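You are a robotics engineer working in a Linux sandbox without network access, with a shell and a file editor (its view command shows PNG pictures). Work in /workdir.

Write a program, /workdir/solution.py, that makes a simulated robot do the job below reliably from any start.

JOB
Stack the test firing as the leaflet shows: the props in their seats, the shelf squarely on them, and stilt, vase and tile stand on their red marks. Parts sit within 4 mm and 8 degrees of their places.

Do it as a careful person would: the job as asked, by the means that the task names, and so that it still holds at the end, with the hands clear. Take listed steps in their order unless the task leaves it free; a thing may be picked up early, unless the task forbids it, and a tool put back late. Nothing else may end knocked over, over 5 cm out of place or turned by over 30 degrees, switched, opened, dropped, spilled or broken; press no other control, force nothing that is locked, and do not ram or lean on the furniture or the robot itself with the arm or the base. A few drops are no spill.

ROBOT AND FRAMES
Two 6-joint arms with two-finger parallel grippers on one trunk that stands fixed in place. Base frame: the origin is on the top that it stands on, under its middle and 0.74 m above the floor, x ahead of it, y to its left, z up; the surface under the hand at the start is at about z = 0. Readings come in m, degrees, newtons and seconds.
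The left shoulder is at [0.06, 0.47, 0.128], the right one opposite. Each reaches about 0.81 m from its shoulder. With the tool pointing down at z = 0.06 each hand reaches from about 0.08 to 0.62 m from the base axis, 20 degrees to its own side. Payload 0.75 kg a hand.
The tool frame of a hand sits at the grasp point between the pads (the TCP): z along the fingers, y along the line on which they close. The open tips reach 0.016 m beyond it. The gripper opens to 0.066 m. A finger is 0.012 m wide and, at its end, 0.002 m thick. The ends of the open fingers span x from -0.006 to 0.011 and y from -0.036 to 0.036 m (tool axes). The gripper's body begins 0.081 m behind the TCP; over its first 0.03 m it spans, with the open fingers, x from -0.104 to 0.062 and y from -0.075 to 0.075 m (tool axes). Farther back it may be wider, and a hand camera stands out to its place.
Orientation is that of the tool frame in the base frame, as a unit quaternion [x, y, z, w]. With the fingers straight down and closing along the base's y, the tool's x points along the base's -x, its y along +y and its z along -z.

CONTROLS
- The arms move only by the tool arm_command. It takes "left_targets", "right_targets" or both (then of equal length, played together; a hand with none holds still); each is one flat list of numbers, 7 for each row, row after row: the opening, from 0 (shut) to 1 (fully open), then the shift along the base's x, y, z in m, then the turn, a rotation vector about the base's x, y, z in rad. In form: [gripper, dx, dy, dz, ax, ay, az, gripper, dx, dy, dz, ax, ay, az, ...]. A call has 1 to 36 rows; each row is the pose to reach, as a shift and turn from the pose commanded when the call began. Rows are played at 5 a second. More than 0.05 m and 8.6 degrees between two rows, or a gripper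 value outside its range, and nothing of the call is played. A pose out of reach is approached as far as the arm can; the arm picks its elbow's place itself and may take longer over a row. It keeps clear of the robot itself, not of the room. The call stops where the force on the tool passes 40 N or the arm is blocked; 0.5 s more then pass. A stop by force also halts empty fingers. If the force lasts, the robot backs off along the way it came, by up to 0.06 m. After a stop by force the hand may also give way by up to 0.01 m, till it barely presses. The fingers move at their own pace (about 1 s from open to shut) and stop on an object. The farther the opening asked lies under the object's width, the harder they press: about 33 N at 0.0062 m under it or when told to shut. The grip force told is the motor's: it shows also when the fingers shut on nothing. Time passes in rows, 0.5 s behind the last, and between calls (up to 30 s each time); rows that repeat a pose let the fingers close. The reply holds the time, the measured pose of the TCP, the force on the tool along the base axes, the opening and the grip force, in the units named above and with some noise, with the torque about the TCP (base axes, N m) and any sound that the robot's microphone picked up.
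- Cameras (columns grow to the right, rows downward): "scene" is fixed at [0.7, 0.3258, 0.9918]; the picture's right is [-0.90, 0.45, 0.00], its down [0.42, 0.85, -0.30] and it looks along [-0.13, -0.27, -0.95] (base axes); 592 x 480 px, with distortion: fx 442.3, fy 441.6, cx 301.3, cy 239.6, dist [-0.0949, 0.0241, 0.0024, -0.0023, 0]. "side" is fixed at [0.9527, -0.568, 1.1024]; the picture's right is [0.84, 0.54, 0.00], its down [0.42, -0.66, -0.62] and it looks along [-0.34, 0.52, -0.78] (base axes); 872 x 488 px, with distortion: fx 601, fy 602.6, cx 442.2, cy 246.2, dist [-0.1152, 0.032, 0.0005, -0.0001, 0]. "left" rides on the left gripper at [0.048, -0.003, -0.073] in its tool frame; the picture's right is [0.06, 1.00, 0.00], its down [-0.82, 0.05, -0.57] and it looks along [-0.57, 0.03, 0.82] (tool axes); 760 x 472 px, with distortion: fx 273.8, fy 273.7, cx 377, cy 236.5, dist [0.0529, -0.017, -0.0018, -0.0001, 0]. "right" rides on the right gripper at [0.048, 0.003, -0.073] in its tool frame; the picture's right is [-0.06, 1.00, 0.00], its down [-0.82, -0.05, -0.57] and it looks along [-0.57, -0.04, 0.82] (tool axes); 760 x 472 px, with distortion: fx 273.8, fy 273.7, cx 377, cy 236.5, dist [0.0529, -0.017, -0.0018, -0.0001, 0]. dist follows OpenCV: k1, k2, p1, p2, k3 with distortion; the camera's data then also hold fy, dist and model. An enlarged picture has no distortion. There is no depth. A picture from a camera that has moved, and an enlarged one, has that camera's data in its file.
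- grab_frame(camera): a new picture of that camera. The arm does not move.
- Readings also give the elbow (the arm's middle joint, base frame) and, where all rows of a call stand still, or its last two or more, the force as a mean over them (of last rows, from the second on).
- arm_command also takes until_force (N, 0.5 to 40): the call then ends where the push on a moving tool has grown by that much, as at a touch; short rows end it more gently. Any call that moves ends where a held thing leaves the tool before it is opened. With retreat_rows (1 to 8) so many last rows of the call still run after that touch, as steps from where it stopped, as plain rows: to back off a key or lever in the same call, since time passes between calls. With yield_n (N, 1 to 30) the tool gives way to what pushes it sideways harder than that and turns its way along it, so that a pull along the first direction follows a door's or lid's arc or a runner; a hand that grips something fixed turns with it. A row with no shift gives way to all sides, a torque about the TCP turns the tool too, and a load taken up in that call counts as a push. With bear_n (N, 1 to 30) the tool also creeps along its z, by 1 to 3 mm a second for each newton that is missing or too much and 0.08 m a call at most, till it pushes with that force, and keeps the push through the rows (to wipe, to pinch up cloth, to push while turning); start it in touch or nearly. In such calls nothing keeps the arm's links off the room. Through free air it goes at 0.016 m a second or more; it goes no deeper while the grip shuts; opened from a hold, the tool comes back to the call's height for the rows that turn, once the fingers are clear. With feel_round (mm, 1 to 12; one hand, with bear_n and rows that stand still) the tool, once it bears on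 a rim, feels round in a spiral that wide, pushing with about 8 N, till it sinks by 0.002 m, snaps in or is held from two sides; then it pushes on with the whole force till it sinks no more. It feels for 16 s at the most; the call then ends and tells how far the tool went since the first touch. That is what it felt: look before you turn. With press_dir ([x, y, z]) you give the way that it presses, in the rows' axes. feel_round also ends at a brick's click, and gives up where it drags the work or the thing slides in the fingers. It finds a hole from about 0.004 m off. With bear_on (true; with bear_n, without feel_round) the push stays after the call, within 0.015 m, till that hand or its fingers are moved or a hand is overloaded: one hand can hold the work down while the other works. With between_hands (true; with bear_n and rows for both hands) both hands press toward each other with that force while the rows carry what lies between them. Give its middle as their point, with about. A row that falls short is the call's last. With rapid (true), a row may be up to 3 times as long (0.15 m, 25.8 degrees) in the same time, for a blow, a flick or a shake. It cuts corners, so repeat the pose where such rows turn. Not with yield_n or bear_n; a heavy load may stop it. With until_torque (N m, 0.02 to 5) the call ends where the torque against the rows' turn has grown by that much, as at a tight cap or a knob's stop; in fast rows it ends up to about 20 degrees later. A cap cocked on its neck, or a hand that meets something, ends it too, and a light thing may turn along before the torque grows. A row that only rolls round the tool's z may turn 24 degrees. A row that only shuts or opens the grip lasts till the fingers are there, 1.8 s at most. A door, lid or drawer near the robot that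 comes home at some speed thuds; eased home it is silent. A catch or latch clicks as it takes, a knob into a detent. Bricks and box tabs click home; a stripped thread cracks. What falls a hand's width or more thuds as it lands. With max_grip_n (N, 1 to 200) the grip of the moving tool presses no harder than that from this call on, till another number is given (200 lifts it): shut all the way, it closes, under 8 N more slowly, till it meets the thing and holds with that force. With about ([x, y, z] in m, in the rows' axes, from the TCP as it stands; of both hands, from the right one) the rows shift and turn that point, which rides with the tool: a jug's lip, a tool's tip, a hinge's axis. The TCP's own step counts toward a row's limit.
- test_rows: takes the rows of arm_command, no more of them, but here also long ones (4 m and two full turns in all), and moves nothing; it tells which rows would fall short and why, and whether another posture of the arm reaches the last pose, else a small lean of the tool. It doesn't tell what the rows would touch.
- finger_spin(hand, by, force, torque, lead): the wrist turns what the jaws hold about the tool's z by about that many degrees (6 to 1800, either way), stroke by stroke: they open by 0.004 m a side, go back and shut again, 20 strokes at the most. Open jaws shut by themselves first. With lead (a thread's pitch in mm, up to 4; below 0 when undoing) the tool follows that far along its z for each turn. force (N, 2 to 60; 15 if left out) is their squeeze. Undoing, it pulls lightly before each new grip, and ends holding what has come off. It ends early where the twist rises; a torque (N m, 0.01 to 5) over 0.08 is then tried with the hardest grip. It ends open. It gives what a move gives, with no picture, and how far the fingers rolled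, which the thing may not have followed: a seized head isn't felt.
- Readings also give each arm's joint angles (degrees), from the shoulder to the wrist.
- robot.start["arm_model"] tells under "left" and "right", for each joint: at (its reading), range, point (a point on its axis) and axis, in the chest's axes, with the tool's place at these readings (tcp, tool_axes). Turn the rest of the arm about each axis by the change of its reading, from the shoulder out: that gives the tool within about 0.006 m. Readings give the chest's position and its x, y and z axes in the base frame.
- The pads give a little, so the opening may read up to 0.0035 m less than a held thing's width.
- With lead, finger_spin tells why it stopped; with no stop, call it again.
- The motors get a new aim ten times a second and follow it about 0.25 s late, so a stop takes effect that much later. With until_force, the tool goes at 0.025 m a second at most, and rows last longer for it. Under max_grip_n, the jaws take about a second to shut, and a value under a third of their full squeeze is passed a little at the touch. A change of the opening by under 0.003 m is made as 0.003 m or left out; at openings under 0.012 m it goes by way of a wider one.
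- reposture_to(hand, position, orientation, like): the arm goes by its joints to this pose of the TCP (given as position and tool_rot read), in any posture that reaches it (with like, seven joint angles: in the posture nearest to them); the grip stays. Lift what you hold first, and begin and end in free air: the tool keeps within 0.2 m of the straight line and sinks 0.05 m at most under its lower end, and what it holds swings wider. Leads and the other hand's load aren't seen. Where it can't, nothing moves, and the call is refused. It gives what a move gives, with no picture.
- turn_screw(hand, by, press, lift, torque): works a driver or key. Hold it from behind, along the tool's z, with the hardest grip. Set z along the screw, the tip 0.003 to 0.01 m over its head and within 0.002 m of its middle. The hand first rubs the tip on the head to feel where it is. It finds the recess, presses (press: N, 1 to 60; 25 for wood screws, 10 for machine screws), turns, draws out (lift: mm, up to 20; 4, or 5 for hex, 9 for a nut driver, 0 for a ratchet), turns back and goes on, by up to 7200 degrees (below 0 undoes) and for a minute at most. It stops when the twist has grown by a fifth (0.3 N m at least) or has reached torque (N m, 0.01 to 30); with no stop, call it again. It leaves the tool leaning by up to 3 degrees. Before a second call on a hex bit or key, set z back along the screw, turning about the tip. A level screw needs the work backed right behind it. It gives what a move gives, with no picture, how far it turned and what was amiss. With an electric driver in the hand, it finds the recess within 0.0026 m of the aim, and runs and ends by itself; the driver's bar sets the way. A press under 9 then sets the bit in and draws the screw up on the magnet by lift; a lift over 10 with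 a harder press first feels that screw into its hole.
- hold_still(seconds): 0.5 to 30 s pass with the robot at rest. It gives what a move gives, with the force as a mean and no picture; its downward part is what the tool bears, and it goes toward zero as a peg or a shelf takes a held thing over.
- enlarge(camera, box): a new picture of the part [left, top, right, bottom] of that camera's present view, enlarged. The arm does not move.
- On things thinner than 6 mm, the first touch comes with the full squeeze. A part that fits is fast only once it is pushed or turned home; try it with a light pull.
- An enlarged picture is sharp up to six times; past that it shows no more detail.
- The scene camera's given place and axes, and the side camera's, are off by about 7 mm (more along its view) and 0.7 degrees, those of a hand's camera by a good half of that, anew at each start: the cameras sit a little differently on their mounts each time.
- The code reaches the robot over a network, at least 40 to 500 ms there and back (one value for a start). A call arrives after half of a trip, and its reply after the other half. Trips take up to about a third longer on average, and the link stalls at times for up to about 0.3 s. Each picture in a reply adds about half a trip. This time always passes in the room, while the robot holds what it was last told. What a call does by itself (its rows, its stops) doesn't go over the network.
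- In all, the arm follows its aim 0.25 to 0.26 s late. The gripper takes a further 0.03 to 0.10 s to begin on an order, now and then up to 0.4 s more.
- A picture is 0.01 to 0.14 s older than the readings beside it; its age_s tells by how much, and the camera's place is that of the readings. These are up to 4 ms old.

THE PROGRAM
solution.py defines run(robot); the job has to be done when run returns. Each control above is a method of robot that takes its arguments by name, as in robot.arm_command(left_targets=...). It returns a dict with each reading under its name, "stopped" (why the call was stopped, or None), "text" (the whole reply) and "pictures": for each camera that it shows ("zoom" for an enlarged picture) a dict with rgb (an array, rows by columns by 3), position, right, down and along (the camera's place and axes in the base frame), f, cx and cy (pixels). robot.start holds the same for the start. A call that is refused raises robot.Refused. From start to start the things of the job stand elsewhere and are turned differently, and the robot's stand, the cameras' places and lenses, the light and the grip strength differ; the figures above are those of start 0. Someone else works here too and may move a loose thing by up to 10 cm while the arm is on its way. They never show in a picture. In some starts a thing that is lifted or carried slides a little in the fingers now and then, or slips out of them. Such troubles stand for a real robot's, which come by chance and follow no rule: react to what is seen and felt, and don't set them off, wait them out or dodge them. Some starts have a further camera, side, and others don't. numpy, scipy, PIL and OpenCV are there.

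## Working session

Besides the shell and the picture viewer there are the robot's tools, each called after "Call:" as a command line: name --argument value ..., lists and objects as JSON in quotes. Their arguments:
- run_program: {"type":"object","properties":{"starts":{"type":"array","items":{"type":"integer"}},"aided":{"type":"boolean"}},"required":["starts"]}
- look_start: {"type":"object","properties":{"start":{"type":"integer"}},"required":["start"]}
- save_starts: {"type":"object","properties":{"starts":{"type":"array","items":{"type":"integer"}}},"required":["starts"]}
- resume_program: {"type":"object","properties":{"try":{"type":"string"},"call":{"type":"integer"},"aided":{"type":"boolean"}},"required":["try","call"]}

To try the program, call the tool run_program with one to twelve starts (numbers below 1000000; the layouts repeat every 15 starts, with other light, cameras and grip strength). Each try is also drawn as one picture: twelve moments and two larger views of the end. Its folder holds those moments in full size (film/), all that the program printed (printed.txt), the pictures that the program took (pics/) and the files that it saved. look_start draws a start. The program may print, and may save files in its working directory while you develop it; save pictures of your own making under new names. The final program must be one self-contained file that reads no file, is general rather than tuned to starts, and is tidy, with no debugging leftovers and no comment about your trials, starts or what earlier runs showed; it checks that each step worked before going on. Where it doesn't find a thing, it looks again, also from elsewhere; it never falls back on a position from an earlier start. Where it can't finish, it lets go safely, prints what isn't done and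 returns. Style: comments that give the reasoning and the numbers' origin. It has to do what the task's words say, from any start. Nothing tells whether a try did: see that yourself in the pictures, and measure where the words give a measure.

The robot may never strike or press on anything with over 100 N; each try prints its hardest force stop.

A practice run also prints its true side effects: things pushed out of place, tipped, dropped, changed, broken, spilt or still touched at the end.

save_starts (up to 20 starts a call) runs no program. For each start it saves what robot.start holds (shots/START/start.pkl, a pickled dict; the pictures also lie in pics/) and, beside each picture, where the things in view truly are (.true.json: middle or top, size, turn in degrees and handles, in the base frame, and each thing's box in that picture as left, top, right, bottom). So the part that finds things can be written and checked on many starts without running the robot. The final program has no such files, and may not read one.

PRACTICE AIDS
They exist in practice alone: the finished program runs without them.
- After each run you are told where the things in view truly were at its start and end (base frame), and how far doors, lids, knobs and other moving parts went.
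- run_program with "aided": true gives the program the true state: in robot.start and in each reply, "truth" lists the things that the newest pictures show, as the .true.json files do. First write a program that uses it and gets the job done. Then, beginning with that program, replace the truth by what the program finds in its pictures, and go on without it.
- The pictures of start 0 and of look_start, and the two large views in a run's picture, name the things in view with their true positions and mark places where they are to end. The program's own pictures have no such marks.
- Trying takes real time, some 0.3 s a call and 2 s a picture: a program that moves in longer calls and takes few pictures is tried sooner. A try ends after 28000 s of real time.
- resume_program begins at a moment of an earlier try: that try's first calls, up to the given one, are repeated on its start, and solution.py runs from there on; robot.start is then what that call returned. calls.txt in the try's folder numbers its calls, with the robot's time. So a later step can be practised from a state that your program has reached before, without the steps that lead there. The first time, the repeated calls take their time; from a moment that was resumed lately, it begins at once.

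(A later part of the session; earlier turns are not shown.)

View /workdir/v/a.png

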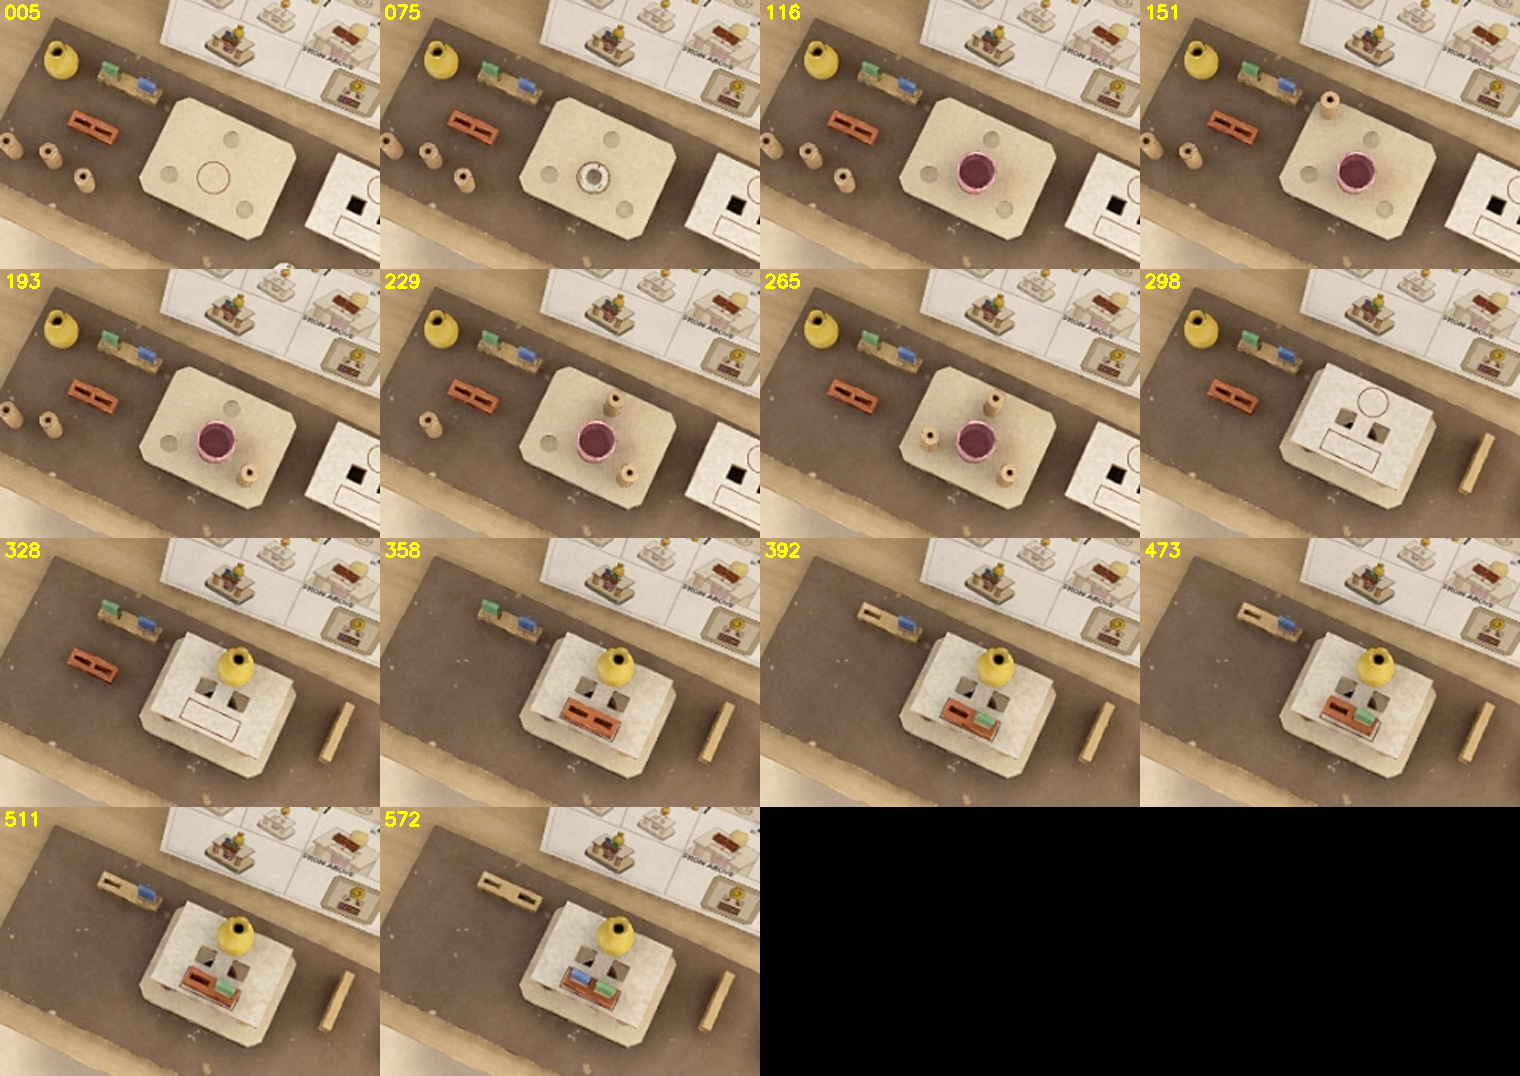

